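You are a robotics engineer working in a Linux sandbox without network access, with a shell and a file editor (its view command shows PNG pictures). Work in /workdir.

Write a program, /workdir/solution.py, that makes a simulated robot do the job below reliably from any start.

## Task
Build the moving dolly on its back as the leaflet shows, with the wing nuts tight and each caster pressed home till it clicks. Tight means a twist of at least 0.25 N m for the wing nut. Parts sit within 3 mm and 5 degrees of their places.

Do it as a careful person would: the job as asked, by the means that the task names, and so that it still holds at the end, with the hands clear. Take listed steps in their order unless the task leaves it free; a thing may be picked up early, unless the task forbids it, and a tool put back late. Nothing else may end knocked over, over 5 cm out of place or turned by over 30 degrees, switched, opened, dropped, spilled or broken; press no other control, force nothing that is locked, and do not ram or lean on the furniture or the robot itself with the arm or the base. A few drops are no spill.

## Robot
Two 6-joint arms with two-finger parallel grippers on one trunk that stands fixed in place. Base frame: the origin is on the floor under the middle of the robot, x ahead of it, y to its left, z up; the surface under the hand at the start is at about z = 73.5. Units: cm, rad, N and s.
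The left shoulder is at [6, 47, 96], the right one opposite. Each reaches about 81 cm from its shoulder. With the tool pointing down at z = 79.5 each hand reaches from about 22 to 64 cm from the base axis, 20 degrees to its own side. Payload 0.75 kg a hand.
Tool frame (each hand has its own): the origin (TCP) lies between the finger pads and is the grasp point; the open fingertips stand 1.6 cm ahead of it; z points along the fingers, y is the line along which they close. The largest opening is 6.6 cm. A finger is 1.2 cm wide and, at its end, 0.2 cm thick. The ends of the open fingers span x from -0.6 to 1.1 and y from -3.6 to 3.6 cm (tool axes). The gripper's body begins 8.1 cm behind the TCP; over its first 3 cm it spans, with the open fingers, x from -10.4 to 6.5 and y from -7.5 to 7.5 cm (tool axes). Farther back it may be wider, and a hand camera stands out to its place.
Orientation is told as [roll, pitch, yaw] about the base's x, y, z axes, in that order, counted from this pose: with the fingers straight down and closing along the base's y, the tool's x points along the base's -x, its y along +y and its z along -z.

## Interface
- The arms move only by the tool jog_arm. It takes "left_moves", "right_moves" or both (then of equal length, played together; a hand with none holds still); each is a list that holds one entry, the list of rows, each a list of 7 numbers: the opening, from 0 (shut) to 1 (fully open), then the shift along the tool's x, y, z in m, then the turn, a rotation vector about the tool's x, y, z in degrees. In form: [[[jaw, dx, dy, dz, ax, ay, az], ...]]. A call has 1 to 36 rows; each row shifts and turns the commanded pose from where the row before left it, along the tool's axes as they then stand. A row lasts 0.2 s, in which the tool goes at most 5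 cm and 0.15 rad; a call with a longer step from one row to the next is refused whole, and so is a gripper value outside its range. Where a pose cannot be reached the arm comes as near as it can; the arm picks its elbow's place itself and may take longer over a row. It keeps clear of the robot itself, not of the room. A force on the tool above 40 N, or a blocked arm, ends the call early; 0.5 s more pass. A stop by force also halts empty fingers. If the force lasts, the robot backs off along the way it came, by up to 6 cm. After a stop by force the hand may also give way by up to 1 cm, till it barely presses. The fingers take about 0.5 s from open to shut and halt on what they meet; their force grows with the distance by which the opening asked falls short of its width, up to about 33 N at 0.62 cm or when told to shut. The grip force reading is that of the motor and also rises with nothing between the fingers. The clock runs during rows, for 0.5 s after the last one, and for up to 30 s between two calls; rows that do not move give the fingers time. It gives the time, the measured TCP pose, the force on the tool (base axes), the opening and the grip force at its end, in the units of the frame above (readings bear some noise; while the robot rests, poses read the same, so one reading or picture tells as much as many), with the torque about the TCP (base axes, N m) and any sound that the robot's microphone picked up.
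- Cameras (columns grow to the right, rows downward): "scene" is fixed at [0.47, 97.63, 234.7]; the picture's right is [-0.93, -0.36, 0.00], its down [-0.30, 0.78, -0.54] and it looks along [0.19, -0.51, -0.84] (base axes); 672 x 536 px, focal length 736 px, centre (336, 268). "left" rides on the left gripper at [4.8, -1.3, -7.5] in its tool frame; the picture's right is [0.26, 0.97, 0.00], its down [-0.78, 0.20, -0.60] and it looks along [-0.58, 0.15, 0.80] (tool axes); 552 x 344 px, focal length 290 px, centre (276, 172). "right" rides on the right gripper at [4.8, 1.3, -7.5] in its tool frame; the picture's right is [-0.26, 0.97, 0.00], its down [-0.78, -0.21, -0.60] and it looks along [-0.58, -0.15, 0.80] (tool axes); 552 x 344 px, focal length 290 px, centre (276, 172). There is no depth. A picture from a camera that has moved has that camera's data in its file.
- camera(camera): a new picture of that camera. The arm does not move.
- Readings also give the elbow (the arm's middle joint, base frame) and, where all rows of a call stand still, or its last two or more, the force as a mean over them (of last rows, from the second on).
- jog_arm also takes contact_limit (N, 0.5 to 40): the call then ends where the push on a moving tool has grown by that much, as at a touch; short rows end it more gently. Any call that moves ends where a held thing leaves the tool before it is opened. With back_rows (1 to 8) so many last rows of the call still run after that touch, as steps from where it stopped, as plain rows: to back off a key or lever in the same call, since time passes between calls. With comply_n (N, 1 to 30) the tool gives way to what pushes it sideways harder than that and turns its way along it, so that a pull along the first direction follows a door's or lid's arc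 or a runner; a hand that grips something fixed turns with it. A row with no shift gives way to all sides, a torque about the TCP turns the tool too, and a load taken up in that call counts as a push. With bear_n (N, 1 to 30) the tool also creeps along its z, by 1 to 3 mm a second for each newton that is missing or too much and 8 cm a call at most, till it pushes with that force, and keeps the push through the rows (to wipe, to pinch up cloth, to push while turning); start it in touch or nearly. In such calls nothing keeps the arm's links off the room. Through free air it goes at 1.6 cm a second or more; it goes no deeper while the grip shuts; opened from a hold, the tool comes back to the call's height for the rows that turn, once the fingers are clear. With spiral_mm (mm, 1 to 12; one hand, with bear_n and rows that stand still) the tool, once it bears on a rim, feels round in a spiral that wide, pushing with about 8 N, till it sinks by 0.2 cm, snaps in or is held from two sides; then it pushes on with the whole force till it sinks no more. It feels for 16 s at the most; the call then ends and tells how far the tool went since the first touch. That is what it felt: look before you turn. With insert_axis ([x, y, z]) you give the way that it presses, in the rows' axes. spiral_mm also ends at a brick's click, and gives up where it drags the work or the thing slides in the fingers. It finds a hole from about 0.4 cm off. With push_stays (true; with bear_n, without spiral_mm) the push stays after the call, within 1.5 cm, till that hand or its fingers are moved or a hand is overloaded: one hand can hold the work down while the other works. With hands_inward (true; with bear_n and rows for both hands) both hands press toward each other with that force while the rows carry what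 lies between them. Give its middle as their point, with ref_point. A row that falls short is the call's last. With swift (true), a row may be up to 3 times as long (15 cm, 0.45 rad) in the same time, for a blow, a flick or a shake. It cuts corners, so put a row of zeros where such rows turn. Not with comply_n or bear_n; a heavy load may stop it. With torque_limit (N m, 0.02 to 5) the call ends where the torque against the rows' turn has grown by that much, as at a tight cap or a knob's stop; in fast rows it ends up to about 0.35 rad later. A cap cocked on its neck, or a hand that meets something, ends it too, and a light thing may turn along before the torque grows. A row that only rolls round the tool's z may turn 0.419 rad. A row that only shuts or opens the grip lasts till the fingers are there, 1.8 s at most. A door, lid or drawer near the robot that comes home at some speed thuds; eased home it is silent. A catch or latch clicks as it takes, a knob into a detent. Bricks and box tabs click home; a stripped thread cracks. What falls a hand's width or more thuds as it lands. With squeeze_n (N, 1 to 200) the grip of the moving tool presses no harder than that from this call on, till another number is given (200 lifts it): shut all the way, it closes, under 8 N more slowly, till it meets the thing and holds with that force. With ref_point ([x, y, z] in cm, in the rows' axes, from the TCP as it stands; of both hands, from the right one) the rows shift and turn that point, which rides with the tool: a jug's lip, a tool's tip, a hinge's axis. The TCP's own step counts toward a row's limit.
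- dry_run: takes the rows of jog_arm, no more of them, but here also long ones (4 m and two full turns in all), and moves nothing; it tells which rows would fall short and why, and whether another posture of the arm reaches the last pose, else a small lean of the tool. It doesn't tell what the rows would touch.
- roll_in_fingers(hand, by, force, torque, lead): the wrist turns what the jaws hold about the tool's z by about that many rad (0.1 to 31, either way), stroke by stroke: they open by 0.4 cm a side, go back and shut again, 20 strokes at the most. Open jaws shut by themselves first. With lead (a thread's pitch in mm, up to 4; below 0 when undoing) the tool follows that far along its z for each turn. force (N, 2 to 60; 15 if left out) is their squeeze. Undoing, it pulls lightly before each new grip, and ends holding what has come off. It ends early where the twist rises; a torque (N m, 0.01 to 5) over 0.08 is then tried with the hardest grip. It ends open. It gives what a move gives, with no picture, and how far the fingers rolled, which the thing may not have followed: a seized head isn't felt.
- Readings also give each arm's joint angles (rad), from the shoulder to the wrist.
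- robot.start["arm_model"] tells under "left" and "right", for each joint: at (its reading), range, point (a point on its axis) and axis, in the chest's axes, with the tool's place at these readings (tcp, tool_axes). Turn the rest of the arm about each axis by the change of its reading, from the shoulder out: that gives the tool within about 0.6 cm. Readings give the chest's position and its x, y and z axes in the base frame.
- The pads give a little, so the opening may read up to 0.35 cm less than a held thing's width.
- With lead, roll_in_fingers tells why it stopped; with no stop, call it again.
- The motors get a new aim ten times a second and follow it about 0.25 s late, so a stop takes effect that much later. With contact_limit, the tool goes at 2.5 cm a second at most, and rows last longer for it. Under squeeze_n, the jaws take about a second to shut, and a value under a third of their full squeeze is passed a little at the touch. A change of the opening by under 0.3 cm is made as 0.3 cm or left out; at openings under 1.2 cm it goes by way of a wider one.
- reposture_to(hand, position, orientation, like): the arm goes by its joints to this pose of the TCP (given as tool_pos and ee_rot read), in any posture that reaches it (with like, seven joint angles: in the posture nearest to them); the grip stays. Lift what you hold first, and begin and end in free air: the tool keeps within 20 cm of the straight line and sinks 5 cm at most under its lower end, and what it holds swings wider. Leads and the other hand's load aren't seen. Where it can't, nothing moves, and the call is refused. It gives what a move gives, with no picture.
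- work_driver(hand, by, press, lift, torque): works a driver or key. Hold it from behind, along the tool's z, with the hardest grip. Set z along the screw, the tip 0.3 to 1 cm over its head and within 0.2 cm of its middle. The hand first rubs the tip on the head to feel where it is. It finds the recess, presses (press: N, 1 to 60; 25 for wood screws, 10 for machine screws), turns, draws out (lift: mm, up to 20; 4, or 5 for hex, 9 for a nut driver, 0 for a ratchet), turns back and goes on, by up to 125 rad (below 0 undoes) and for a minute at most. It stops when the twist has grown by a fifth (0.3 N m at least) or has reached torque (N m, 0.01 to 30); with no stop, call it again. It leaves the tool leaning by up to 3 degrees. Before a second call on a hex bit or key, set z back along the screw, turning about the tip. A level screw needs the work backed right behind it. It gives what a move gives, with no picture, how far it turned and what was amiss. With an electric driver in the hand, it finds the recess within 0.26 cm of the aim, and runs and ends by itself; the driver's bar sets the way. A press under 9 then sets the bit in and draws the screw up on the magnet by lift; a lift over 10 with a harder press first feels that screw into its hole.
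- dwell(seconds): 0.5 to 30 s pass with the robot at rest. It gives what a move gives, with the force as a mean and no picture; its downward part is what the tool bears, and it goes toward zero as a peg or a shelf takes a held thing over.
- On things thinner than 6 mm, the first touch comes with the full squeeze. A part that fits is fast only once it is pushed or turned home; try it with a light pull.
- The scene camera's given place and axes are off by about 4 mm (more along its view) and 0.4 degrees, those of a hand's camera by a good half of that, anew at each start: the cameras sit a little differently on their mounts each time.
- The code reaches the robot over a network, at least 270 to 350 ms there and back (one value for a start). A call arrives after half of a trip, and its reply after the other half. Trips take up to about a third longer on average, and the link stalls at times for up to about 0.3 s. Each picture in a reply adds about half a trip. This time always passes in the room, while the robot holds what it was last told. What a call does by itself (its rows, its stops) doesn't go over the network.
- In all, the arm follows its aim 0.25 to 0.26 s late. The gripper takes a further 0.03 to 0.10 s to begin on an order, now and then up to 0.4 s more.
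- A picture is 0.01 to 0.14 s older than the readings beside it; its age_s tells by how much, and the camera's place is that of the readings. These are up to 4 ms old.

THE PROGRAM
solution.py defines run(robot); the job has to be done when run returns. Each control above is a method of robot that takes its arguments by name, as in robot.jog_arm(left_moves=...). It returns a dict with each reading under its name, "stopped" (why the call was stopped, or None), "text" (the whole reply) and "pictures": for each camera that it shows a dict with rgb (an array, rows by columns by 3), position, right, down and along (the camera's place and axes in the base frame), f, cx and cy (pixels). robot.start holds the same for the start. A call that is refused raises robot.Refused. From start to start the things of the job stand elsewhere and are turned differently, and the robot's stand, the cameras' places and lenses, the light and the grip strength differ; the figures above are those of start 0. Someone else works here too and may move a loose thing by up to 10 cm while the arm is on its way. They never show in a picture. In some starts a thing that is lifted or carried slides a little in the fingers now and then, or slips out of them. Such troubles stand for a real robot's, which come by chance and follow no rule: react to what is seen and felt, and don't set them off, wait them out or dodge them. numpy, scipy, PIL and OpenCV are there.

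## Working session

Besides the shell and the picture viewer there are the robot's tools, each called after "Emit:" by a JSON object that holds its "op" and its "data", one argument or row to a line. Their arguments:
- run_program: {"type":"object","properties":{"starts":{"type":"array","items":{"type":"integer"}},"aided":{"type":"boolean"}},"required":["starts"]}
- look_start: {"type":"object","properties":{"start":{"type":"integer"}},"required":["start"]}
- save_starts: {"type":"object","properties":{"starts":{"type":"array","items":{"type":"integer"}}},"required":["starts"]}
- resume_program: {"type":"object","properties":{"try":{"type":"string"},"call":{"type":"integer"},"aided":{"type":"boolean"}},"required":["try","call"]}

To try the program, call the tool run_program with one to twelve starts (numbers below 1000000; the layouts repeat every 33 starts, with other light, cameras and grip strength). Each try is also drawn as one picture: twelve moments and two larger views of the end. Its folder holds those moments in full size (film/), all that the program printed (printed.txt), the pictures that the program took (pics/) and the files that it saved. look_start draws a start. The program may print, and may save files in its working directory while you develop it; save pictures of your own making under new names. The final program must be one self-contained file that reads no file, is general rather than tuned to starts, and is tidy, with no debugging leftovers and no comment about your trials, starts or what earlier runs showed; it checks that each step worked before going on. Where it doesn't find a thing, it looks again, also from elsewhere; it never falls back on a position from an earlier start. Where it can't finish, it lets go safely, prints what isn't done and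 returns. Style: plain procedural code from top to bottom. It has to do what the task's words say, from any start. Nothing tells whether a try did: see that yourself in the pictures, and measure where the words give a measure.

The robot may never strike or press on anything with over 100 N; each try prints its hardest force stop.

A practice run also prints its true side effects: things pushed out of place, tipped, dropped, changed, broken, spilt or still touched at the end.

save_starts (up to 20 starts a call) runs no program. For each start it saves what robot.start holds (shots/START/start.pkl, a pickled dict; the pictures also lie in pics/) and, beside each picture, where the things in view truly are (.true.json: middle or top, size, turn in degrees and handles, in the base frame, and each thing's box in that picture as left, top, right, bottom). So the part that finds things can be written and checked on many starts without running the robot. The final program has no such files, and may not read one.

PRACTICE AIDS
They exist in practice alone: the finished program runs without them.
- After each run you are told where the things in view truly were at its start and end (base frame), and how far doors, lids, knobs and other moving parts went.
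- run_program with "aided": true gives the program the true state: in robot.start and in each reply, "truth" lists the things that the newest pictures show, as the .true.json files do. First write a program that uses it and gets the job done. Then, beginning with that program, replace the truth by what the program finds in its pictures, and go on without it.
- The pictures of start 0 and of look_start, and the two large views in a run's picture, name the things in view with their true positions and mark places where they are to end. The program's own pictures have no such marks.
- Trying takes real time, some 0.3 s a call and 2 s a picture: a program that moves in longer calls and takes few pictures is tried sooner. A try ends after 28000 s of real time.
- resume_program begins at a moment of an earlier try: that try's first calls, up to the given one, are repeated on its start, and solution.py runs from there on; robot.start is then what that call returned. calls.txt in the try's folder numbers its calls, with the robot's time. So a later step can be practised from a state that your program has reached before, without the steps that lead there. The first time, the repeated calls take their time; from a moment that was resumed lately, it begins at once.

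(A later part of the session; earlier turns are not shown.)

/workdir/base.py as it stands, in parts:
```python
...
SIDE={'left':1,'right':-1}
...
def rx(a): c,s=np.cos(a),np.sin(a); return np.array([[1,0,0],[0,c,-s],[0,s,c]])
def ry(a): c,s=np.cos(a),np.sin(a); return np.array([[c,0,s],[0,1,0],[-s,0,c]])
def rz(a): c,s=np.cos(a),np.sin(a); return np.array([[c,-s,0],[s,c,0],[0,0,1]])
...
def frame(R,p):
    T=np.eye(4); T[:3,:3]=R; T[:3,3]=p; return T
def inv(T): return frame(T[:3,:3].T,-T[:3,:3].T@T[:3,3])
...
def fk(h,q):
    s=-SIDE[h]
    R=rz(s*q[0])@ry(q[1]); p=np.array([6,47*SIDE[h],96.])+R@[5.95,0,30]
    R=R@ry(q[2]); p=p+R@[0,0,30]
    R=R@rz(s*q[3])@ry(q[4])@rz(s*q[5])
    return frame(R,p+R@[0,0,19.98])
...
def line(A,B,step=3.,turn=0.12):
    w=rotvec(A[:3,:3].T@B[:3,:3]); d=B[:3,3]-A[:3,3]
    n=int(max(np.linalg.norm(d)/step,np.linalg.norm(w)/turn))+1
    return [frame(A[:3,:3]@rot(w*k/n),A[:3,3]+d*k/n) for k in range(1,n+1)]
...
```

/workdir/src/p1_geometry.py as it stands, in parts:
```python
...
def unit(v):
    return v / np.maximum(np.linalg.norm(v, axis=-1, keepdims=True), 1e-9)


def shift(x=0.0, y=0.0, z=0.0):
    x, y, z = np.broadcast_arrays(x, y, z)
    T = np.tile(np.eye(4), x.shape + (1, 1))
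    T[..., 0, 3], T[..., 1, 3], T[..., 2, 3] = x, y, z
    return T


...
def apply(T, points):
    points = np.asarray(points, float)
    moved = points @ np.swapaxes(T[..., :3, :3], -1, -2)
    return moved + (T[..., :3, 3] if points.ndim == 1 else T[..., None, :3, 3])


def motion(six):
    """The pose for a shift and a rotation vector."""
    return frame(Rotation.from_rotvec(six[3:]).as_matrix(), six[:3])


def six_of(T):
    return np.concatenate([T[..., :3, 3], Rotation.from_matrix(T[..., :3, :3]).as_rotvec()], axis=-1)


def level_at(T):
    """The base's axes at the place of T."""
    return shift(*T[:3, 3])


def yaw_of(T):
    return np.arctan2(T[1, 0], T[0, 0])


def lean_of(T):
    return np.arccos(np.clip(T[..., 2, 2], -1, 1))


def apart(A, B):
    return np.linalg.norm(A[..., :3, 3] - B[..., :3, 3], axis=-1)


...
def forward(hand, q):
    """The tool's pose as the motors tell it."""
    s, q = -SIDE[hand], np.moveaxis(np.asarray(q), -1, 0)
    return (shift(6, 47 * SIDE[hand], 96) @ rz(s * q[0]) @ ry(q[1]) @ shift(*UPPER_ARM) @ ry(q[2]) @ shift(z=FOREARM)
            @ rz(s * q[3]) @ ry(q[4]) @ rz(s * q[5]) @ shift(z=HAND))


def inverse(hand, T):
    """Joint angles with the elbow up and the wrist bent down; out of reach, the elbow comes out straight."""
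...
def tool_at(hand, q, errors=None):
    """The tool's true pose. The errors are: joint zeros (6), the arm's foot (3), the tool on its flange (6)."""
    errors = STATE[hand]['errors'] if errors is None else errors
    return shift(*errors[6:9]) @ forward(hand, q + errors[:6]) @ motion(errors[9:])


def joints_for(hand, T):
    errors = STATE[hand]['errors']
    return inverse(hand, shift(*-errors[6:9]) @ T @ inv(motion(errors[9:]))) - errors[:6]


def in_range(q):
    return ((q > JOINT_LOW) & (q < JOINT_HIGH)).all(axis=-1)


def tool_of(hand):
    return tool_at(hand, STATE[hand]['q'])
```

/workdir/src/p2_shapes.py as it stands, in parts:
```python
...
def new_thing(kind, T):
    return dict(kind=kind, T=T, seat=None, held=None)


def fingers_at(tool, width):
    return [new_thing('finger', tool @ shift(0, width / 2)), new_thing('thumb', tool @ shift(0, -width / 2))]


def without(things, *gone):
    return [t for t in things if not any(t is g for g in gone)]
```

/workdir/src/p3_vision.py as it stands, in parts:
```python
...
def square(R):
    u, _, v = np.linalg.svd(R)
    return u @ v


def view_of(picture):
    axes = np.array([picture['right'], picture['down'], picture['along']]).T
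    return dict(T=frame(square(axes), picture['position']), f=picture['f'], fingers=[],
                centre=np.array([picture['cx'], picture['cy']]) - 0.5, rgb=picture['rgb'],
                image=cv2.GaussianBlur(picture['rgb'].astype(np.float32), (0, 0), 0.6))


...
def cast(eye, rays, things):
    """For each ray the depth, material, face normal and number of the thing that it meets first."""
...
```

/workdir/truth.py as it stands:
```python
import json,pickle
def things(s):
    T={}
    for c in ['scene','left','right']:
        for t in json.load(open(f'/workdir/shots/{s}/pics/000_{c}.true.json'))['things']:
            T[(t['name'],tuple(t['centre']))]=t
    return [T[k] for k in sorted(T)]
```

```bash
cd /workdir && cat > src/p4_room.py <<'E'


# ---------------------------------------------------------------- free room round the hand

CELL, MAP_ORIGIN, MAP_SIZE, MAP_LEVELS, FAR_ENOUGH = 0.25, np.array([8.0, -72.0]), np.array([320, 576]), 64, 4.0
PLATFORM_X, PLATFORM_Z = 17.5, 83.7
LEAFLET_HALF, LEAFLET_HEIGHT, LEAFLET_SLOPE = 21.0, 26.6, 0.545


def hand_cloud():
    """Points on the hand as (x, y, z, the way they move on opening, padding)."""
    points = []
    for z in (1.59, 1.2, 0.7, 0.1, -0.6, -1.5, -2.8, -4.3):
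        k = (1.59 - z) / 5.89
        x0, x1, inner, outer = -0.19 - 2.12 * k, 0.78 + 1.2 * k, 0.58 * k, 0.2 + 2.58 * k
        for side in (-1, 1):
            points += [(x, side * y, z, side, 0.4 * k) for x, y in
                       ((x0, inner), (x1, inner), (x0, outer), (x1, outer), ((x0 + x1) / 2, outer))]
    points += [(3.3, side * y, -5.3, side, 0.4) for y in (0.7, 2.5) for side in (-1, 1)]
    points += [(x, y, -8.1, 0, 0.4) for x in (-3, 0, 3) for y in (-7.5, -4, 0, 4, 7.5)]
    points += [(x, y, z, 0, 0.8) for x, z in ((-6, -9), (-10.4, -9), (-10.4, -14)) for y in (-2.4, 2.4)]
    points += [(6.3, y, z, 0, 0.5) for y in (-2.2, 2.2) for z in (-7.2, -9.2)]
    points += [(0, 0, z, 0, 3.8) for z in (-14, -18, -22)]
    return np.array(points)


def body_cloud(kind):
    points = np.vstack([s['points'] for s in SHAPES[kind]])
    return points[np.unique(np.floor(points / 0.9), axis=0, return_index=True)[1]]


HAND_CLOUD = hand_cloud()
CLOUDS = {kind: body_cloud(kind) for kind in SHAPES}


def cells_of(points):
    cells = ((points[..., :2] - MAP_ORIGIN) / CELL + 0.5).astype(np.int32)
    return cells[..., 0].clip(0, MAP_SIZE[0] - 1), cells[..., 1].clip(0, MAP_SIZE[1] - 1)


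def room_of(things):
    """A height map of the things and, level by level, the distance to the nearest of them."""
    tops = np.full(MAP_SIZE, TABLE_Z, np.float32)
    for thing in things:
        i, j = cells_of(apply(thing['T'], CORNERS[thing['kind']]))
        i, j = (a.ravel() for a in np.meshgrid(np.arange(i.min(), i.max() + 1), np.arange(j.min(), j.max() + 1)))
        eye = thing['T'][:3, 3] + [0, 0, 500]
        rays = unit(np.c_[MAP_ORIGIN + CELL * np.c_[i, j], np.full(len(i), TABLE_Z + 2)] - eye)
        tops[i, j] = np.maximum(tops[i, j], eye[2] + cast(eye, rays, [thing])[0] * rays[:, 2])
    gaps, below = [], np.full(MAP_SIZE, FAR_ENOUGH, np.float32)
    for level in TABLE_Z + 0.05 + CELL * np.arange(MAP_LEVELS):
        below = np.minimum(below + (3 if below.max() < FAR_ENOUGH else 2) * CELL, FAR_ENOUGH)
        if level < tops.max():
            below = np.minimum(below, CELL * (cv2.distanceTransform((tops <= level).astype(np.uint8), cv2.DIST_L2, 5) - 0.5))
        gaps.append(below)
    return dict(tops=tops, gaps=np.array(gaps))


def platform_gap(points):
    x, y, z = np.moveaxis(points, -1, 0)
    return np.minimum(np.maximum(x - PLATFORM_X, z - PLATFORM_Z), np.maximum(np.hypot(x - 6, abs(y) - 47) - 7.5, z - 101))


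def gap_at(room, points):
    """How far points are from anything; height over a top counts threefold."""
    i, j = cells_of(points)
    level = ((points[..., 2] - TABLE_Z) / CELL + 0.5).astype(np.int32).clip(0, MAP_LEVELS - 1)
    gap = np.minimum(room['gaps'][level, i, j], 3 * (points[..., 2] - room['tops'][i, j]))
    x, y, z = np.moveaxis(apply(inv(STATE['leaflet']), points), -1, 0)
    leaflet = np.maximum(np.maximum(0.88 * (LEAFLET_SLOPE * z - x), abs(y) - LEAFLET_HALF), z - LEAFLET_HEIGHT)
    return np.minimum(np.minimum(gap, leaflet - 1.0), platform_gap(points))


def hand_points(tools, opening):
    points = HAND_CLOUD[:, :3] + np.asarray(opening)[..., None, None] / 2 * HAND_CLOUD[:, 3:4] * [0, 1, 0]
    return apply(tools, points)


def hand_gap(room, hand, q, opening):
    """The hand's least gap. The robot also keeps off its platform by the motors' reckoning."""
    gap = np.minimum(gap_at(room, hand_points(tool_at(hand, q), opening)),
                     platform_gap(hand_points(forward(hand, q), opening)) + 0.3)
    return (gap - HAND_CLOUD[:, 4]).min(axis=-1)


def room_for(*free):
    """The room among all things but the given ones and those in a hand."""
    return room_of([t for t in without(STATE['things'], *free) if not t['held'] and t['T'] is not None])
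E
cat > src/p5_moves.py <<'E'


# ---------------------------------------------------------------- moving the arms

FULL_OPEN = 6.6
PLAY = np.array([2.0, 10.0, 6.0, 4.0, 5.0, 3.0]) / 1000


def take_reading(reply):
    for hand in SIDE:
        told = frame(Rotation.from_euler('xyz', reply[hand + '_ee_rot']).as_matrix(), reply[hand + '_tool_pos']) @ DOWN
        STATE[hand].update(q=inverse(hand, told), width=reply[hand + '_width'], force=np.array(reply[hand + '_force']),
                           torque=np.array(reply[hand + '_wrist_torque']))
    for thing in STATE['things']:
        if thing['held']:
            thing['T'] = tool_of(thing['held']) @ thing['grip']


def held_by(hand):
    return next((thing for thing in STATE['things'] if thing['held'] == hand), None)


def drive(hand, path, opening=None, touching=False, **options):
    """Runs the joints along a path, leading each by the play that friction gives it. Returns the last reply.

    In free air the orders count on from where the arm has got to; in touch they count on from the last order,
    so that what the arm presses with is known and can be taken back."""
    arm = STATE[hand]
    if opening is not None:
        arm['opening'] = float(np.clip(opening, 0, FULL_OPEN))
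    rows, orders, q = [], [], arm['aim']
    for target in path:
        arm['way'], q = np.clip(arm['way'] + (target - q) / 0.0015, -1, 1), target
        order = forward(hand, target + PLAY * arm['way'])
        six = six_of(inv(arm['order']) @ order)
        n = int(max(np.linalg.norm(six[:3]) / 4.5, np.linalg.norm(six[3:]) / 0.14)) + 1
        for pose in [arm['order'] @ motion(six * k / n) for k in range(1, n + 1)]:
            step = six_of(inv(orders[-1] if orders else arm['order']) @ pose)
            rows.append([arm['opening'] / FULL_OPEN, *(step[:3] / 100).tolist(), *np.degrees(step[3:]).tolist()])
            orders.append(pose)
        arm['order'] = order
    for first in range(0, len(rows), 36):
        reply = STATE['robot'].jog_arm(**{hand + '_moves': [rows[first:first + 36]]}, **options)
        take_reading(reply)
        reply['short'] = 'out of reach' in reply['text']
        trace_reply(hand, reply, q)  # DEV
        if reply['stopped'] or reply['short']:
            break
    if reply['stopped']:
        arm['way'] = np.zeros(6)
    arm['aim'] = q
    if reply['stopped'] or reply['short'] or not touching:
        arm.update(aim=arm['q'], order=forward(hand, arm['q'] + PLAY * arm['way']))
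    return reply


def glide(hand, T, step=1.5, **options):
    """Takes the tool to T in a straight line; False where that is out of reach or the call was stopped."""
    path = joints_for(hand, line(tool_at(hand, STATE[hand]['aim']), T, step))
    if path[:, 2].min() < 0.3 or path[:, 4].min() < 0.12 or abs(path[:, 5]).max() > 3.04:
        return False
    reply = drive(hand, path, **options)
    return not (reply['stopped'] or reply['short'])


def settle(hand, T, points=((0, 0, 1),), across=0.08, height=0.15, tries=5):
    """Corrects the pose till the given points of the tool read close to where T has them."""
    for k in range(tries + 1):
        off = apply(tool_of(hand), points) - apply(T, points)
        if np.linalg.norm(off[:, :2], axis=1).max() < across and abs(off[:, 2].mean()) < height:
            break
        if k == tries or not glide(hand, T):
            break
    trace('settle', k, off.round(2).tolist())  # DEV
    return abs(off).max() < 0.6


def work_jaws(hand, opening, touching=False, **options):
    return drive(hand, [STATE[hand]['aim']] * 2, opening, touching, **options)


def joint_line(hand, qa, qb):
    tools = forward(hand, np.linspace(qa, qb, 9))
    steps = six_of(inv(tools[:-1]) @ tools[1:])
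    n = int(8 * max(np.linalg.norm(steps[:, :3], axis=1).max() / 3.2, np.linalg.norm(steps[:, 3:], axis=1).max() / 0.12)) + 1
    return np.linspace(qa, qb, n + 1)[1:]


def raised(hand, q, z):
    """The arm's joints with the tool at least at height z, drawn in as far as the reach needs."""
    T = tool_at(hand, q)
    inward = unit(np.array([6, 47 * SIDE[hand]]) - T[:2, 3])
    for draw in (0, 1, 2, 4, 6):
        up = joints_for(hand, shift(*(inward * draw), max(z - T[2, 3], 0)) @ T)
        if up[2] > 0.4:
            break
    return up.clip(np.minimum(JOINT_LOW, q), np.maximum(JOINT_HIGH, q))


def path_gaps(room, hand, path, opening):
    gaps, load = hand_gap(room, hand, path, opening), held_by(hand)
    if load:
        gaps = np.minimum(gaps, gap_at(room, apply(tool_at(hand, path) @ load['grip'], CLOUDS[load['kind']])).min(axis=-1))
    return gaps


def travel(hand, T, opening=None):
    """Takes the tool to T over the things on the table, by the lowest way that leaves room."""
    arm, room = STATE[hand], room_for()
    qa, qb = arm['q'], joints_for(hand, T)
    width = max(arm['width'], opening or 0)
    best = (-np.inf, None)
    for z in (0, 82, 84, 86, 89, 92, 96, 101):
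        for draw in (0, 0.25, -0.25):
            ua, ub = raised(hand, qa, z), raised(hand, qb, z)
            middle = (ua + ub) / 2 + draw * np.array([0, -1, 1, 0, 0, 0])
            stops = [qa, ua, middle.clip(JOINT_LOW, JOINT_HIGH), ub, qb]
            path = np.vstack([joint_line(hand, a, b) for a, b in zip(stops, stops[1:]) if abs(a - b).max() > 1e-4] + [[qb]])
            fine = np.vstack([[qa], np.linspace(np.vstack([[qa], path[:-1]]), path, 4, axis=1)[:, 1:].reshape(-1, 6)])
            gaps, tools = path_gaps(room, hand, fine, width), tool_at(hand, fine)
            needed = np.minimum(gaps[0] + 0.5 * apart(tools, tools[0]), gaps[-1] + 0.5 * apart(tools, tools[-1])) - 0.4
            spare = (gaps - np.minimum(needed, 2.8)).min()
            if spare > best[0]:
                best = (spare, path)
            if spare >= 0:
                break
        if spare >= 0:
            break
    trace('travel', hand, z, draw, round(best[0], 2), len(best[1]))  # DEV
    reply = drive(hand, best[1], opening)
    return not (reply['stopped'] or reply['short'])


def park(hand):
    if not STATE[hand]['parked']:
        travel(hand, shift(27, 52 * SIDE[hand], 100) @ DOWN, FULL_OPEN)
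        STATE[hand]['parked'] = True


def take_turn(hand):
    """One arm works at a time; the other waits at its own side."""
    park('left' if hand == 'right' else 'right')
    STATE[hand]['parked'] = False
E
cat > src/p6_looks.py <<'E'


# ---------------------------------------------------------------- looking

ERROR_SPREAD = np.array([.006] * 3 + [.035] * 3 + [.7] * 3 + [.06] * 3 + [.004] * 3)


def told_mount(hand):
    s = SIDE[hand]
    return frame(square(np.array([[0.2558 * s, -0.7756, -0.5771], [0.9667, 0.2054 * s, 0.1525 * s], [0, -0.597, 0.8023]])),
                 [4.77, -1.26 * s, -7.52])


def find_mount(hand, picture):
    """Where the camera truly sits on the hand, from the open fingers in its picture."""
    view = dict(view_of(picture), T=told_mount(hand))
    fingers = fingers_at(np.eye(4), STATE[hand]['width'])
    fit([view], fingers, [], [(fingers, view['T'], [0.2] * 3 + [0.003] * 3)], (20, 8, 4))
    trace('mount', hand, [round(f['match'], 2) for f in fingers])  # DEV
    return shift(0, STATE[hand]['width'] / 2) @ inv(fingers[0]['T']) @ view['T']


def look(camera):
    view = view_of(STATE['robot'].camera(camera=camera)['pictures'][camera])
    if camera in SIDE:
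        view['q'] = inverse(camera, view['T'] @ inv(told_mount(camera)))
        view['tool'] = tool_at(camera, view['q'])
        view.update(T=view['tool'] @ STATE[camera]['mount'], fingers=fingers_at(view['tool'], STATE[camera]['width']))
    return view


def placed():
    return [thing for thing in STATE['things'] if thing['T'] is not None]


def assembly():
    return [STATE['deck']] + [thing for thing in STATE['things'] if thing['seat'] is not None]


def move_assembly(T):
    change = T @ inv(STATE['deck']['T'])
    for thing in assembly():
        thing['T'] = change @ thing['T']


def flat_at(x, y, yaw):
    return shift(x, y, TABLE_Z) @ rz(yaw)


def level_assembly():
    T = STATE['deck']['T']
    move_assembly(flat_at(T[0, 3], T[1, 3], yaw_of(T)))


def solve_errors(sights):
    """Both arms' errors and the deck's place, from where each picture puts its hand over the deck."""
    T = STATE['deck']['T']
    spread = np.r_[ERROR_SPREAD, ERROR_SPREAD, 3, 3, 0.2]
    start = np.r_[np.zeros(30), T[0, 3], T[1, 3], yaw_of(T)]

    def misfit(x):
        values, rows = start + x * spread, [x]
        for errors, hand in zip((values[:15], values[15:30]), SIDE):
            own = [s for s in sights if s['hand'] == hand]
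            if own:
                eyes = tool_at(hand, np.array([s['q'] for s in own]), errors) @ STATE[hand]['mount']
                off = six_of(inv(eyes) @ flat_at(*values[30:]) @ inv(np.array([s['deck'] for s in own])))
                off = np.einsum('nij,nj->ni', np.array([s['weight'] for s in own]), off)
                rows.append((off / (1 + (off ** 2).sum(1, keepdims=True) / 25) ** 0.25).ravel())
        return np.concatenate(rows)

    result = least_squares(misfit, np.zeros(33), max_nfev=40)
    values = start + result.x * spread
    STATE['left']['errors'], STATE['right']['errors'] = values[:15], values[15:30]
    move_assembly(flat_at(*values[30:]))
    return np.linalg.norm(result.fun[33:].reshape(-1, 6), axis=1)


def sight_deck(hand, sights):
    """Adds to the sights where the deck lies in the hand's camera."""
    view, deck = look(hand), STATE['deck']
    known = sum(s['hand'] == hand for s in sights)
    for spread, reaches in (([0.5] * 3 + [0.015] * 3, (20, 8, 4, 2.5)), ([1] * 3 + [0.04] * 3, (48, 12, 6, 3)),
                            ([2] * 3 + [0.06] * 3, (80, 24, 8, 3)))[known < 2:]:
        seen = dict(deck)
        doubt = fit([view], [seen], without(placed(), deck), [([seen], view['T'], spread)], reaches)
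        trace_view('sight', view, seen)  # DEV
        if doubt is not None and seen['match'] > 0.72 and seen['seen'] > 50:
            doubt = doubt + np.diag([0.03] * 3 + [0.0012] * 3) ** 2
            sights.append(dict(hand=hand, q=view['q'], deck=inv(view['T']) @ seen['T'],
                               weight=np.linalg.cholesky(np.linalg.inv(doubt)).T))
            off = solve_errors(sights)
            trace('errors', off.round(1), STATE[hand]['errors'].round(3))  # DEV
            return True
    return False


def viewpoint(hand, target, distance, heading, tilt, roll=0.0):
    """A tool pose whose camera has the target in the part of its picture that the fingers leave free."""
    return shift(*target) @ rz(heading) @ ry(-tilt) @ DOWN @ rz(roll) @ shift(-4.8 + 0.4 * distance, 0, 7.5 - distance)


def calibrate(hand, sights):
    """Looks at the deck from postures that differ in every joint."""
    s, wanted = SIDE[hand], len(sights) + 8
    take_turn(hand)
    room = room_for()
    x, y = STATE['deck']['T'][:2, 3]
    n = 600
    poses = np.array([viewpoint(hand, (x + a, y + s * b, 75), d, -s * heading, tilt, roll) for a, b, d, heading, tilt, roll in
                      RANDOM.uniform([-8, 2, 21, -1, -0.25, -1.2], [4, 16, 30, 2.2, 0.5, 1.2], (n, 6))])
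    q = joints_for(hand, poses)
    ok = in_range(q) & (q[:, 2] > 0.55) & (q[:, 4] > 0.5) & (abs(q[:, 5]) < 2.6) & (poses[:, 2, 3] > 87)
    ok &= hand_gap(room, hand, q, FULL_OPEN) > 2
    q, used = q[ok], [STATE[hand]['q']]
    for _ in range(14):
        scale = np.array([2, 2, 1.5, 1.5, 1.5, 0.7])
        novelty = np.linalg.norm((q[:, None] - np.array(used)) * scale, axis=2).min(1)
        used.append(q[np.argmax(novelty - 0.35 * abs(q - STATE[hand]['q']).max(1))])
        travel(hand, tool_at(hand, used[-1]), FULL_OPEN)
        sight_deck(hand, sights)
        if len(sights) == wanted:
            break
    return len(sights) > wanted - 4
E
cat > src/dev.py <<'E'


import pickle, os, time
LOG = dict(lines=[], views=[], n=0)
np.set_printoptions(precision=2, suppress=True, linewidth=200)


def trace(*words):
    LOG['lines'].append(' '.join(str(w) for w in words))
    if LOG.get('echo'):
        print(LOG['lines'][-1])


def trace_reply(hand, reply, q):
    arm = STATE[hand]
    off = tool_of(hand)[:3, 3] - tool_at(hand, q)[:3, 3]
    extra = [l for l in reply['text'].split('\n') if not l.startswith(('time', 'left_', 'right_', 'chest', 'left joints', 'right joints'))]
    LOG['truth'] = reply.get('truth', LOG.get('truth'))
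    trace('   ', hand[0], 't=%.0f' % reply['time'], 'at', tool_of(hand)[:3, 3], 'off', off, 'w', arm['width'], 'g', reply[hand + '_grasp_force'], 'F', arm['force'], 'M', arm['torque'],
          reply['stopped'] or '', ' | '.join(extra))


def trace_view(tag, view, *things):
    LOG['n'] += 1
    im = cv2.resize(view['rgb'], None, fx=1.5, fy=1.5, interpolation=cv2.INTER_CUBIC)
    d = STATE.pop('drawn', None)
    if d:
        for p, g in zip(d['pixels'], d['good']):
            cv2.circle(im, tuple(np.round(((p + .5) * 1.5 - .5) * 16).astype(int)), 14, (0, 255, 0) if g else (255, 0, 255), -1, cv2.LINE_AA, 4)
    words = ' '.join('%s %.2f/%.0f' % (t['kind'], t.get('match', 0), t.get('seen', 0)) for t in things)
    cv2.putText(im, '%d %s' % (LOG['n'], tag), (4, 18), 0, 0.6, (255, 255, 0), 2)
    trace('view', LOG['n'], tag, words)
    if not LOG.get('nosave'):
        cv2.imwrite('f%03d.jpg' % LOG['n'], im[..., ::-1], [cv2.IMWRITE_JPEG_QUALITY, 88])
        LOG['views'].append(dict(n=LOG['n'], tag=tag, view={k: v for k, v in view.items() if k not in ('rgb', 'image')},
                                 png=cv2.imencode('.png', view['rgb'])[1], things=[dict(t) for t in STATE['things']], used=[dict(t) for t in things]))


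def trace_save():
    open('trace.txt', 'w').write('\n'.join(LOG['lines']) + '\n')
    pickle.dump(dict(views=LOG['views'], states=LOG.get('states')), open('trace.pkl', 'wb'))


def trace_state(tag):
    LOG.setdefault('states', {})[tag] = pickle.dumps({k: v for k, v in STATE.items() if k not in ('robot', 'drawn')})
    trace('STATE', tag)


KIND_OF = {'dolly deck': 'deck', 'dolly spine': 'spine', 'dolly rail': 'rail', 'wing nut': 'nut', 'bumper ring': 'ring', 'stem caster': 'caster', 'caster stand': 'stand'}


def truth_things(truth):
    out = []
    for t in truth:
        kind = KIND_OF[t['name']]
        yaw = np.radians(t['yaw'])
        T = flat_at(*t['centre'][:2], yaw) @ shift(z={'spine': 0.8, 'ring': 0.7}.get(kind, 0))
        if kind == 'caster':
            T = shift(*t['centre']) @ rz(yaw) @ rx(np.radians(t['tilt'])) @ shift(-1.05, 0, -1.7)
        if not any(o['kind'] == kind and apart(o['T'], T) < 1 for o in out):
            out.append(new_thing(kind, T))
    return out
E
cat > build.py <<'E'
import sys,glob,re
def source(parts,dev=True):
    s=''.join(open(p).read() for p in parts)
    if not dev: s=''.join(l for l in s.splitlines(True) if '# DEV' not in l)
    return s
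if __name__=='__main__':
    a=sys.argv[1:]
    core=sorted(glob.glob('/workdir/src/p*.py'))
    if a==['final']: s=source(core,False)
    else: s=source(core+['/workdir/src/dev.py']+a)
    open('/workdir/solution.py','w').write(s)
    open('/workdir/lib.py','w').write(source(core+['/workdir/src/dev.py']))
    compile(s,'solution.py','exec')
E
python3 build.py && python3 -c "
import time;t=time.time()
from lib import *
print(time.time()-t,{k:len(v) for k,v in CLOUDS.items()},len(HAND_CLOUD))
import base
q=np.array([.3,.2,1.5,.4,1.,.7])
print(abs(forward('left',q)-base.fk('left',q)).max(),inverse('left',forward('left',q)),inverse('right',forward('right',np.array([q,q]))))
from truth import things
th=truth_things(things(0)); t=time.time(); r=room_of(th); print(time.time()-t)
cv2.imwrite('v/m.png',np.vstack([((r['tops']-73.5)*28).astype(np.uint8)[::-1,::-1],(r['gaps'][4].clip(0)*60).astype(np.uint8)[::-1,::-1]]))
"
```

```text
0.44567441940307617 {'deck': 308, 'spine': 184, 'rail': 212, 'nut': 32, 'ring': 80, 'caster': 120, 'stand': 177, 'finger': 45, 'thumb': 47} 112
0.0 [0.3 0.2 1.5 0.4 1.  0.7] [[0.3 0.2 1.5 0.4 1.  0.7]
 [0.3 0.2 1.5 0.4 1.  0.7]]
0.10913610458374023
```

```bash
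cd /workdir && cat > src/p7_plans.py <<'E'


# ---------------------------------------------------------------- choosing hands, grasps and places to hand over

PINCH = (0.3, 0, 1.14)
TO_PINCH = shift(*np.negative(PINCH))
WIDTH = dict(spine=3.0, rail=4.56, nut=1.66, ring=5.56, caster=4.98)
BACK_OFF = 4.5
SET_DOWN_COST = 5.0
HALF_TURNS, ALL_ROUND = rz(np.array([0, PI])), rz(np.arange(24) * PI / 12)
ALIKE = dict(spine=HALF_TURNS, rail=HALF_TURNS, nut=HALF_TURNS, ring=ALL_ROUND, caster=np.eye(4)[None])
ALIKE_IN_SEAT = dict(ALIKE, nut=ALL_ROUND, caster=ALL_ROUND)


def resting(kind, up):
    """The pose of a thing that lies on a top with its own direction up pointing upward."""
    T = frame(Rotation.align_vectors([[0, 0, 1]], [up])[0].as_matrix(), 0)
    return shift(z=-apply(T, CORNERS[kind])[:, 2].min()) @ T


RESTS = {kind: [resting(kind, (0, 0, 1))] for kind in ('deck', 'stand', 'spine', 'rail', 'nut', 'ring')}
RESTS['caster'] = [resting('caster', (-0.18, side * 0.98, -0.08)) for side in (1, -1)]


def depth_in(kind, points):
    return np.max([-(points @ s['planes'][:, :3].T + s['planes'][:, 3]).max(axis=-1) for s in SHAPES[kind]], axis=0)


def grasps_of(kind):
    """The ways to hold a part: the tool's pose on it, the opening to come with, and a cost."""
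    tilts = np.radians([0, 10, -10, 20, -20, 32, -32, 44, -44])
    if kind == 'spine':
        ways = [(shift(x, 0, 0.1) @ ry(t), 0.1 * x * x) for x in (0, 2, -2, 4, -4) for t in tilts]
    elif kind == 'rail':
        ways = [(shift(0, y, 1.6 if y else 2.4) @ rz(PI / 2) @ ry(t), 0.15 * y * y) for y in (0, 3, -3) for t in tilts]
    elif kind == 'nut':
        ways = [(shift(z=0.85) @ ry(t), 0) for t in tilts]
    elif kind == 'ring':
        ways = [(shift(z=0.15) @ ry(t), 0) for t in tilts]
    else:
        ways = [(shift(*WHEEL) @ ry(round_wheel) @ rx(t) @ rz(flip * PI / 2) @ shift(z=-0.35), abs(round_wheel))
                for round_wheel in np.radians([0, 17, -17, 34, 50]) for flip in (1, -1)
                for t in np.radians([0, 20, -20, 42, -42, 52, -52, 70, -70, 86, -86, 106, -106, 126, -126])]
    grasps = [(T @ DOWN @ TO_PINCH, min(WIDTH[kind] + spare, FULL_OPEN), cost + extra)
              for T, cost in ways for spare, extra in ((1.4, 0), (0.75, 1.2))]
    grasps = [g for g in grasps if depth_in(kind, hand_points(g[0], g[1])).max() < -0.1]
    return dict(zip(('T', 'opening', 'cost'), map(np.array, zip(*grasps))))


GRASPS = {kind: grasps_of(kind) for kind in WIDTH}


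def strain(q):
    """The cost of coming near the ends of the joints' ranges."""
    margin = np.minimum(q - JOINT_LOW, JOINT_HIGH - q)
    return 2.5 * np.exp(-margin.clip(0) / [0.1, 0.08, 0.12, 0.2, 0.2, 0.15]).sum(axis=-1)


def pose_costs(room, hand, tools, openings, rise=BACK_OFF):
    """What it costs to work at these tool poses; infinite where one is out of reach or has no room."""
    shape, tools = tools.shape[:-2], tools.reshape(-1, 4, 4)
    openings, costs = np.broadcast_to(openings, shape).ravel(), np.full(len(tools), np.inf)
    some = np.flatnonzero(tools[:, 2, 2] < -0.55)
    q, back, up = (joints_for(hand, T) for T in (tools[some], tools[some] @ shift(z=-BACK_OFF), shift(z=rise) @ tools[some]))
    ok = in_range(q) & in_range(back) & in_range(up + [0, 0, 0.08, 0, 0, 0])
    some, q, back = some[ok], q[ok], back[ok]
    for part in np.array_split(np.arange(len(some)), len(some) // 2000 + 1):
        gap = hand_gap(room, hand, q[part], openings[some[part]])
        part, gap = part[gap > 0.1], gap[gap > 0.1]
        for k in (0.3, 0.65, 1):
            gap = np.minimum(gap, hand_gap(room, hand, q[part] + k * (back[part] - q[part]), openings[some[part]]))
        lean = PI - lean_of(tools[some[part]])
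        costs[some[part]] = np.where(gap > 0.1, 5 * np.exp((0.1 - gap) / 0.3) + strain(q[part]) + 2 * lean ** 2, np.inf)
    return costs.reshape(shape)


def grasp_costs(room, kind, poses):
    """Costs by hand, pose and grasp."""
    grasps = GRASPS[kind]
    return np.array([pose_costs(room, hand, poses[..., None, :, :] @ grasps['T'], grasps['opening']) for hand in SIDE]) + grasps['cost']


def seat_costs(room, kind, seat):
    costs = grasp_costs(room, kind, STATE['deck']['T'] @ seat @ ALIKE_IN_SEAT[kind]).min(axis=1)
    if kind == 'nut':
        costs[:, lean_of(GRASPS[kind]['T'] @ DOWN) > 0.05] = np.inf
    return costs


def spare_places(room, kind):
    """Poses on the deck or the table where a part can lie free and steady."""
    deck = STATE['deck']['T']
    spots = [apply(deck, (x, y, 0)) for x in (-11, -7.5, -4, 0, 4, 7.5, 11) for y in (-8.4, -7, -5, 5, 7, 8.4)]
    spots += [(x, y, 0) for x in np.arange(24, 58, 5.5) for y in np.arange(-56, 50, 6.0)]
    turns = rz(yaw_of(deck) + np.arange(dict(ring=1, caster=12).get(kind, 6)) * PI / 6)
    spots = np.array(spots)
    spots[:, 2] = room['tops'][cells_of(spots)]
    spots = spots[(spots[:, 2] < TABLE_Z + 0.05) | (abs(spots[:, 2] - TABLE_Z - DECK_TOP) < 0.05)]
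    poses = (shift(*spots.T)[:, None, None] @ turns[:, None] @ np.array(RESTS[kind])).reshape(-1, 4, 4)
    top = np.repeat(spots[:, 2], len(poses) // len(spots))[:, None]
    points = apply(poses, CLOUDS[kind])
    under = np.linalg.norm(CLOUDS[kind][:, :2], axis=1) < 7.5
    steady = (abs(room['tops'][cells_of(points[:, under])] - top) < 0.05).all(axis=1) & (points[..., 1].min(axis=1) > -59)
    points[..., 2] = top + 0.6
    gaps = gap_at(room, points).min(axis=1)
    poses, gaps = poses[steady & (gaps > 0.7)], gaps[steady & (gaps > 0.7)]
    some = np.argsort(abs(poses[:, 1, 3] + 8) + RANDOM.uniform(0, 45, len(poses)))[:360]
    return poses[some], 3 * np.exp((0.7 - gaps[some]) / 0.4)


def ways_on(room, kind, seat):
    """For each hand and grasp: the cost of going straight to the seat, and of going by each spare place."""
    straight = seat_costs(room, kind, seat)
    places, place_costs = spare_places(room, kind)
    at_place = grasp_costs(room, kind, places[:, None] @ ALIKE[kind]).min(axis=2)
    onward = straight
    for _ in range(2):
        from_place = (at_place + onward[:, None]).min(axis=(0, 2), initial=np.inf)
        by_place = at_place + (from_place + place_costs + SET_DOWN_COST)[:, None]
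        onward = np.minimum(straight, by_place.min(axis=1, initial=np.inf))
    return dict(straight=straight, by_place=by_place, onward=onward, places=places)


def best_grasp(thing, ways):
    """The cheapest first move for a thing: (cost, hand, number of the grasp, the turn of the thing it goes with)."""
    kind = thing['kind']
    costs = grasp_costs(room_for(thing), kind, thing['T'] @ ALIKE[kind]) + ways['onward'][:, None]
    h, alike, g = np.unravel_index(costs.argmin(), costs.shape)
    return costs.min(), list(SIDE)[h], g, ALIKE[kind][alike]


def seats_of(kind):
    """A kind's seats on the deck, the right end and the far side first."""
    top = DECK_TOP + RAIL_TOP
    corners = [(x, y) for x in (1, -1) for y in (1, -1)]
    return dict(spine=[shift(z=DECK_TOP + 0.8)], rail=[shift(x * STUD_X, 0, DECK_TOP) for x in (1, -1)],
                nut=[shift(x * STUD_X, y * STUD_Y, top) for x, y in corners],
                ring=[shift(x * STUD_X, y * BOSS_Y, top + 0.7) for x, y in corners],
                caster=[shift(x * STUD_X, y * BOSS_Y, DECK_TOP + BOSS_TOP) for x, y in corners])[kind]
E
python3 build.py; cat > t_plan.py <<'E'
from lib import *
from truth import things
import sys
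print({k:len(g['T']) for k,g in GRASPS.items()})
for s in map(int,sys.argv[1:]):
    th=truth_things(things(s))
    STATE.update(things=th,deck=[t for t in th if t['kind']=='deck'][0])
    for h in SIDE: STATE[h]=dict(errors=np.zeros(15))
    STATE['leaflet']=flat_at(STATE['deck']['T'][0,3]+20,STATE['deck']['T'][1,3]+2,0)
    t0=time.time(); out=[]
    for kind in WIDTH:
        for seat in seats_of(kind):
            loose=[t for t in th if t['kind']==kind and t['seat'] is None]
            if not loose: continue
            word=''
            for leg in range(4):
                ways=ways_on(room_for(),kind,seat)
                plans=[best_grasp(t,ways) for t in loose]; k=np.argmin([p[0] for p in plans]); cost,hand,g,al=plans[k]; t=loose[k]; h=list(SIDE).index(hand)
                if not np.isfinite(cost): word+='FAIL%s'%t['T'][:2,3].round(); t.update(T=STATE['deck']['T']@seat,seat=seat); break
                word+=hand[0]+('%.0f'%cost if leg==0 else '')
                if ways['straight'][h,g]<=ways['onward'][h,g]: t.update(T=STATE['deck']['T']@seat,seat=seat); break
                t['T']=ways['places'][ways['by_place'][h,:,g].argmin()]; loose=[t]
            out.append(word)
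        out.append('|')
    print(s,' '.join(out),'%.0fs'%(time.time()-t0),flush=True)
E
(python3 t_plan.py $(seq 0 2 32) > /tmp/a.txt 2>&1 &  OMP_NUM_THREADS=1 python3 t_plan.py $(seq 1 2 32) > /tmp/b.txt 2>&1; wait); sort -n /tmp/a.txt /tmp/b.txt
```

```text
0 FAIL[23.  0.] | l20r l7 | r7 r21r FAIL[ 44. -25.] | r7 r8 r20l r9 | r7 r12 r27l r27l | 19s
{'spine': 90, 'rail': 54, 'nut': 12, 'ring': 18, 'caster': 290}
{'spine': 90, 'rail': 54, 'nut': 12, 'ring': 18, 'caster': 290}
1 FAIL[23.  4.] | l20r l8 | r7 r7 r21l FAIL[ 34. -19.] | r7 r7 r20l r12 | r10 r10 r29l r12 | 20s
2 FAIL[ 22. -10.] | l20r l7 | r7 r7 r20l r21l | r7 r7 r21l r10 | r10 r10 r30l r27r | 20s
3 l8 | l20r l7 | r7 r8 FAIL[ 72. -34.] | r8 r7 r20l r15 | r8 r11 r28l FAIL[ 43. -45.] | 16s
4 FAIL[23.  9.] | l10 l7 | r8 r7 r21l FAIL[ 25. -15.] | r8 r7 r20l r20l | r8 r10 r28l r28l | 22s
5 FAIL[24.  4.] | l20r l8 | r7 r7 r20l r20l | r8 r7 r20l r12 | r10 r10 r28l r11 | 20s
6 FAIL[22. 11.] | l20r l7 | FAIL[ 23. -12.] r7 r21l r24l | r9 r7 r20l r20l | r9 r10 r28l r15 | 21s
7 | l20r l7 | r7 r7 r20l FAIL[ 63. -21.] | r7 r8 r21l r11 | r7 r10 r27l r26l | 22s
8 FAIL[24. -1.] | l20r l7 | r7 r8 r21l | r7 r8 r21l r9 | r11 r11 r28l FAIL[ 53. -36.] | 16s
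9 FAIL[23. -0.] | l20r l7 | r7 r8 r21l FAIL[ 59. -19.] | r8 r7 r20l r12 | r8 r10 r28l r29r | 19s
10 FAIL[23.  4.] | l20r l8 | r7 r8 r20l r21l | r7 r7 r20l r13 | r7 r8 r26l r27r | 20s
11 FAIL[22. 12.] | l20r l7 | r7 r7 r20l r21l | r8 r8 r21l r12 | r10 r10 FAIL[ 39. -20.] r12 | 18s
12 l8 | l20r l7 | r9 r8 r21l FAIL[ 74. -29.] | r8 r7 r20l r22l | r11 r13 r27l r27r | 21s
13 FAIL[23.  2.] | l20r l8 | r7 r8 r21l FAIL[ 71. -26.] | r7 r7 r20l r14 | r7 r10 r27l r13 | 19s
14 FAIL[23. 11.] | l9 l7 | r8 r8 r21l | r8 r7 r20l r23l | r8 r25r r29l FAIL[ 34. -39.] | 21s
15 FAIL[24. -6.] | l20r l7 | r8 r8 r21l | r7 r7 r20l r9 | r7 r10 r13 r26l | 20s
16 l8 | l9 l7 | r8 r8 r21l FAIL[ 71. -15.] | r8 r8 r20l r21l | r11 r25r r28l r30l | 23s
17 FAIL[18.  2.] | l20r l8 | r7 r8 r21l | r7 r8 r21l r9 | r8 r10 r26l r27r | 22s
18 FAIL[23.  4.] | l20r l7 | r7 r8 r21l FAIL[ 67. -24.] | r8 r7 r20l r20l | r8 r14 r28l r29l | 22s
19 l7 | l12 l7 | FAIL[ 33. -41.] r8 r20l r23l | r9 r7 r20l r20l | r8 r10 r30l FAIL[ 72. -33.] | 21s
20 FAIL[22.  2.] | l20r l8 | r7 r8 r21l r21l | r8 r7 r21l r10 | r7 r11 r28l r13 | 20s
21 FAIL[22. -4.] | l20r l8 | r8 r21r r22l FAIL[ 65. -28.] | r8 r7 r20l r13 | r10 r10 r28l r27r | 20s
22 l9 | l20r l7 | r8 r7 r20l | r8 r7 r21l r12 | r8 r11 r27l FAIL[ 72. -51.] | 18s
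23 l9 | l20r l7 | r8 r8 r21l r24l | r8 r7 r20l r10 | r10 r10 r26l FAIL[ 71. -28.] | 19s
24 FAIL[19.  0.] | l20r l8 | r7 r7 r20l FAIL[ 20. -29.] | r7 r8 r21l r9 | r10 r10 r15 r28r | 23s
25 FAIL[22. -2.] | l20r l8 | r8 r8 FAIL[ 64. -24.] FAIL[ 72. -35.] | r7 r7 r20l r12 | r8 r8 r28l FAIL[ 26. -41.] | 21s
26 FAIL[24.  5.] | l20r l7 | r7 r8 r21l r21l | r7 r7 r20l r12 | r7 r11 r29l r13 | 23s
27 FAIL[23. -4.] | l20r l7 | r7 r7 r21l FAIL[ 71. -42.] | r7 r7 r20l r10 | r7 r10 r28l r10 | 23s
28 l8 | l8 l7 | FAIL[ 35. -38.] r8 r21l r24l | r8 r7 l8 r20l | r8 r13 r42ll r35l | 23s
29 FAIL[24.  4.] | l20r l7 | r7 r7 r20l r23l | r7 r7 r20l r12 | r11 r11 r29l FAIL[ 70. -36.] | 23s
30 FAIL[22.  5.] | l20r l7 | r7 r7 r21l FAIL[ 23. -20.] | r7 r7 r20l r11 | r10 r10 r28l r12 | 22s
31 l8 | l20r l7 | r7 r7 r20l FAIL[ 23. -24.] | r8 r8 r21l r22l | r8 r10 r27l r28l | 23s
32 l8 | l20r l7 | FAIL[ 30. -17.] r8 r20l r21l | r9 r7 r20l r22l | r9 r7 r28l FAIL[ 65. -36.] | 24s
```

```bash
cd /workdir && cat > src/p8_skills.py <<'E'


# ---------------------------------------------------------------- taking, carrying and seating parts

SQUEEZE = dict(spine=200, rail=200, nut=200, ring=15, caster=200)
# How far over its seat a part first meets what it goes on, and the points of it that have to line up.
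ENTRY = dict(spine=PEG_TOP - DECK_TOP, rail=STUD_TOP - DECK_TOP, nut=STUD_TOP - DECK_TOP - RAIL_TOP, ring=BOSS_TOP - RAIL_TOP,
             caster=STEM)
MATING = dict(spine=[(-PEG_X, 0, -0.8), (PEG_X, 0, -0.8)], rail=[(0, -STUD_Y, 0), (0, STUD_Y, 0)], nut=[(0, 0, 0)],
              ring=[(0, 0, -0.7)], caster=[(0, 0, -STEM)])
MATCH = dict(deck=0.65, stand=0.55, spine=0.6, rail=0.55, nut=0.5, ring=0.55, caster=0.55)


def matches(thing):
    return thing['match'] > MATCH[thing['kind']] and thing['seen'] > 8


def refit(thing, view, slack):
    """Fits a loose thing anew, from near where it was."""
    tilt = 0.08 if thing['kind'] == 'caster' else 0.01
    spread = [slack, slack, 0.06 + tilt, tilt, tilt, slack / max(RADIUS[thing['kind']], 3) * 1.5]
    trial = dict(thing)
    fit([view], [trial], without(placed(), thing), [([trial], level_at(thing['T']), spread)], (int(40 * slack) + 6, 8, 4, 2.5))
    trace_view('refit', view, trial)  # DEV
    trace('moved', six_of(inv(thing['T']) @ trial['T']))  # DEV
    if matches(trial):
        thing['T'] = trial['T']
    return matches(trial)


def refit_grip(hand, view, slack=1.0):
    """Fits how the part lies in the fingers."""
    thing = held_by(hand)
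    trial = dict(thing, T=view['tool'] @ thing['grip'])
    spread = slack * np.array([0.2, 0.12, 0.15, 0.03, 0.08, 0.03])
    fit([view], [trial], without(placed(), thing), [([trial], view['tool'] @ shift(*PINCH), spread)], (int(24 * slack), 8, 4, 2.5))
    trace_view('grip', view, trial)  # DEV
    trace('slid', six_of(TO_PINCH @ inv(view['tool']) @ trial['T'] @ inv(thing['grip']) @ shift(*PINCH)).round(3).tolist())  # DEV
    if matches(trial):
        thing.update(grip=inv(view['tool']) @ trial['T'], T=trial['T'])
    return matches(trial)


def refit_assembly(view, slack=0.3):
    level_assembly()
    before, parts = STATE['deck']['T'], [t for t in assembly() if t['kind'] in ('deck', 'spine', 'rail', 'ring')]
    trials = [dict(t) for t in parts]
    pivot = shift(*view['tool'][:2, 3], TABLE_Z + 3)
    fit([view], trials, without(placed(), *parts), [(trials, pivot, [slack, slack, 0.1, 0.003, 0.003, slack / 25])],
        (int(40 * slack) + 6, 8, 4, 2.5))
    seen = sum(t['seen'] for t in trials)
    good = seen > 20 and sum(t['seen'] * t['match'] for t in trials) > 0.55 * seen
    trace_view('assembly', view, *trials)  # DEV
    trace('deck moved', six_of(inv(before) @ trials[0]['T']).round(3).tolist())  # DEV
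    if good:
        move_assembly(trials[0]['T'])
    return good


def take(thing, hand, g, alike):
    kind = thing['kind']
    grasp, opening = alike @ GRASPS[kind]['T'][g], GRASPS[kind]['opening'][g]
    take_turn(hand)
    if not travel(hand, thing['T'] @ grasp @ shift(z=-BACK_OFF), FULL_OPEN):
        return False
    before = thing['T']
    if not refit(thing, look(hand), 0.6):
        return False
    glide(hand, thing['T'] @ grasp @ shift(z=-2.4), opening=opening)
    settle(hand, thing['T'] @ grasp @ shift(z=-2.4), across=0.15, height=0.3, tries=2)
    if not refit(thing, look(hand), 0.2):
        return False
    glide(hand, thing['T'] @ grasp @ shift(z=-0.6), 0.7)
    glide(hand, thing['T'] @ grasp, 0.7)
    settle(hand, thing['T'] @ grasp, across=0.12, height=0.12, tries=3)
    work_jaws(hand, 0, squeeze_n=SQUEEZE[kind])
    thing.update(held=hand, grip=inv(tool_of(hand)) @ thing['T'])
    glide(hand, shift(z=BACK_OFF) @ tool_of(hand))
    return refit_grip(hand, look(hand))


def let_go(hand, opening):
    thing = held_by(hand)
    thing['held'] = None
    work_jaws(hand, opening)
    glide(hand, tool_of(hand) @ shift(z=-BACK_OFF))


def set_down(hand, places):
    thing = held_by(hand)
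    kind = thing['kind']
    tools = places @ inv(thing['grip'])
    T = tools[pose_costs(room_for(), hand, tools, min(WIDTH[kind] + 0.8, FULL_OPEN)).argmin()]
    travel(hand, shift(z=3) @ T)
    glide(hand, shift(z=0.8) @ T)
    glide(hand, shift(z=0.1) @ T, 0.5)
    settle(hand, shift(z=0.05) @ T, across=0.3, height=0.12, tries=2)
    thing['T'] = T @ thing['grip']
    let_go(hand, min(WIDTH[kind] + 1.2, FULL_OPEN))
    return refit(thing, look(hand), 0.4)


def line_up(hand, seat):
    """Brings the held part just over its seat. Returns the seat, turned as the part is to sit in it."""
    thing = held_by(hand)
    kind = thing['kind']
    seats = seat @ ALIKE_IN_SEAT[kind]
    costs = pose_costs(room_for(), hand, STATE['deck']['T'] @ seats @ inv(thing['grip']), min(WIDTH[kind] + 0.8, FULL_OPEN))
    trace('seat costs', costs.round(1))  # DEV
    seat = seats[costs.argmin()]

    def over(height):
        return shift(z=ENTRY[kind] + height) @ STATE['deck']['T'] @ seat @ inv(thing['grip'])

    travel(hand, over(2.5))
    for height, slack in ((1.2, 0.4), (0.45, 0.15)):
        view = look(hand)
        refit_grip(hand, view, slack * 2)
        refit_assembly(view, slack)
        glide(hand, over(height), 0.7)
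        settle(hand, over(height), apply(thing['grip'], MATING[kind]), across=0.06 if height < 1 else 0.15, height=0.25)
    return seat


def lower_in(hand, seat):
    thing = held_by(hand)
    kind = thing['kind']
    home = STATE['deck']['T'] @ seat @ inv(thing['grip'])
    for h in [*np.arange(ENTRY[kind] - 0.4, 0.2, -1.0), 0, -0.4]:
        glide(hand, shift(z=h) @ home, 0.4, touching=True)
        trace('lower', round(h, 2), six_of(inv(STATE['deck']['T'] @ seat) @ thing['T']).round(3).tolist())  # DEV
E
cat > src/x1.py <<'E'


def begin(robot):
    STATE.update(robot=robot, things=[])
    for hand in SIDE:
        STATE[hand] = dict(errors=np.zeros(15), way=np.zeros(6), opening=FULL_OPEN, parked=False)
    take_reading(robot.start)
    for hand in SIDE:
        arm = STATE[hand]
        arm.update(aim=arm['q'], order=forward(hand, arm['q']), mount=find_mount(hand, robot.start['pictures'][hand]))
    th = truth_things(robot.start['truth'])
    STATE.update(things=th, deck=[t for t in th if t['kind'] == 'deck'][0])
    STATE['leaflet'] = flat_at(STATE['deck']['T'][0, 3] + 18, STATE['deck']['T'][1, 3] + 2, 0)
    sights = []
    for hand in ('right', 'left'):
        calibrate(hand, sights)
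    trace('deck', STATE['deck']['T'][:3, 3], np.degrees(yaw_of(STATE['deck']['T'])))
    trace_state('calibrated')


def bring(kind, seat):
    loose = [t for t in STATE['things'] if t['kind'] == kind and t['seat'] is None]
    for leg in range(4):
        ways = ways_on(room_for(), kind, seat)
        plans = [best_grasp(t, ways) for t in loose]
        k = np.argmin([p[0] for p in plans])
        (cost, hand, g, alike), thing = plans[k], loose[k]
        h = list(SIDE).index(hand)
        trace('PLAN', kind, thing['T'][:3, 3], hand, g, round(cost, 1))
        if not take(thing, hand, g, alike):
            trace('take failed')
            if not thing['held']:
                continue
        if ways['straight'][h, g] <= ways['onward'][h, g]:
            return hand, thing, line_up(hand, seat)
        set_down(hand, ways['places'][ways['by_place'][h, :, g].argmin()] @ ALIKE[kind])
        loose = [thing]


def run(robot):
    try:
        begin(robot)
        for kind in ('spine', 'rail'):
            for seat in seats_of(kind):
                hand, thing, seat = bring(kind, seat)
                lower_in(hand, seat)
                let_go(hand, WIDTH[kind] + 1.0)
                refit(thing, look(hand), 0.3)
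                trace('RESULT', kind, six_of(inv(STATE['deck']['T'] @ seat) @ thing['T']).round(3).tolist())
                thing.update(seat=seat, T=STATE['deck']['T'] @ seat)
                trace_state(kind)
        park(hand)
        trace_state('rails')
    finally:
        trace_save()
E
python3 build.py src/x1.py
```

```text
(no output)
```

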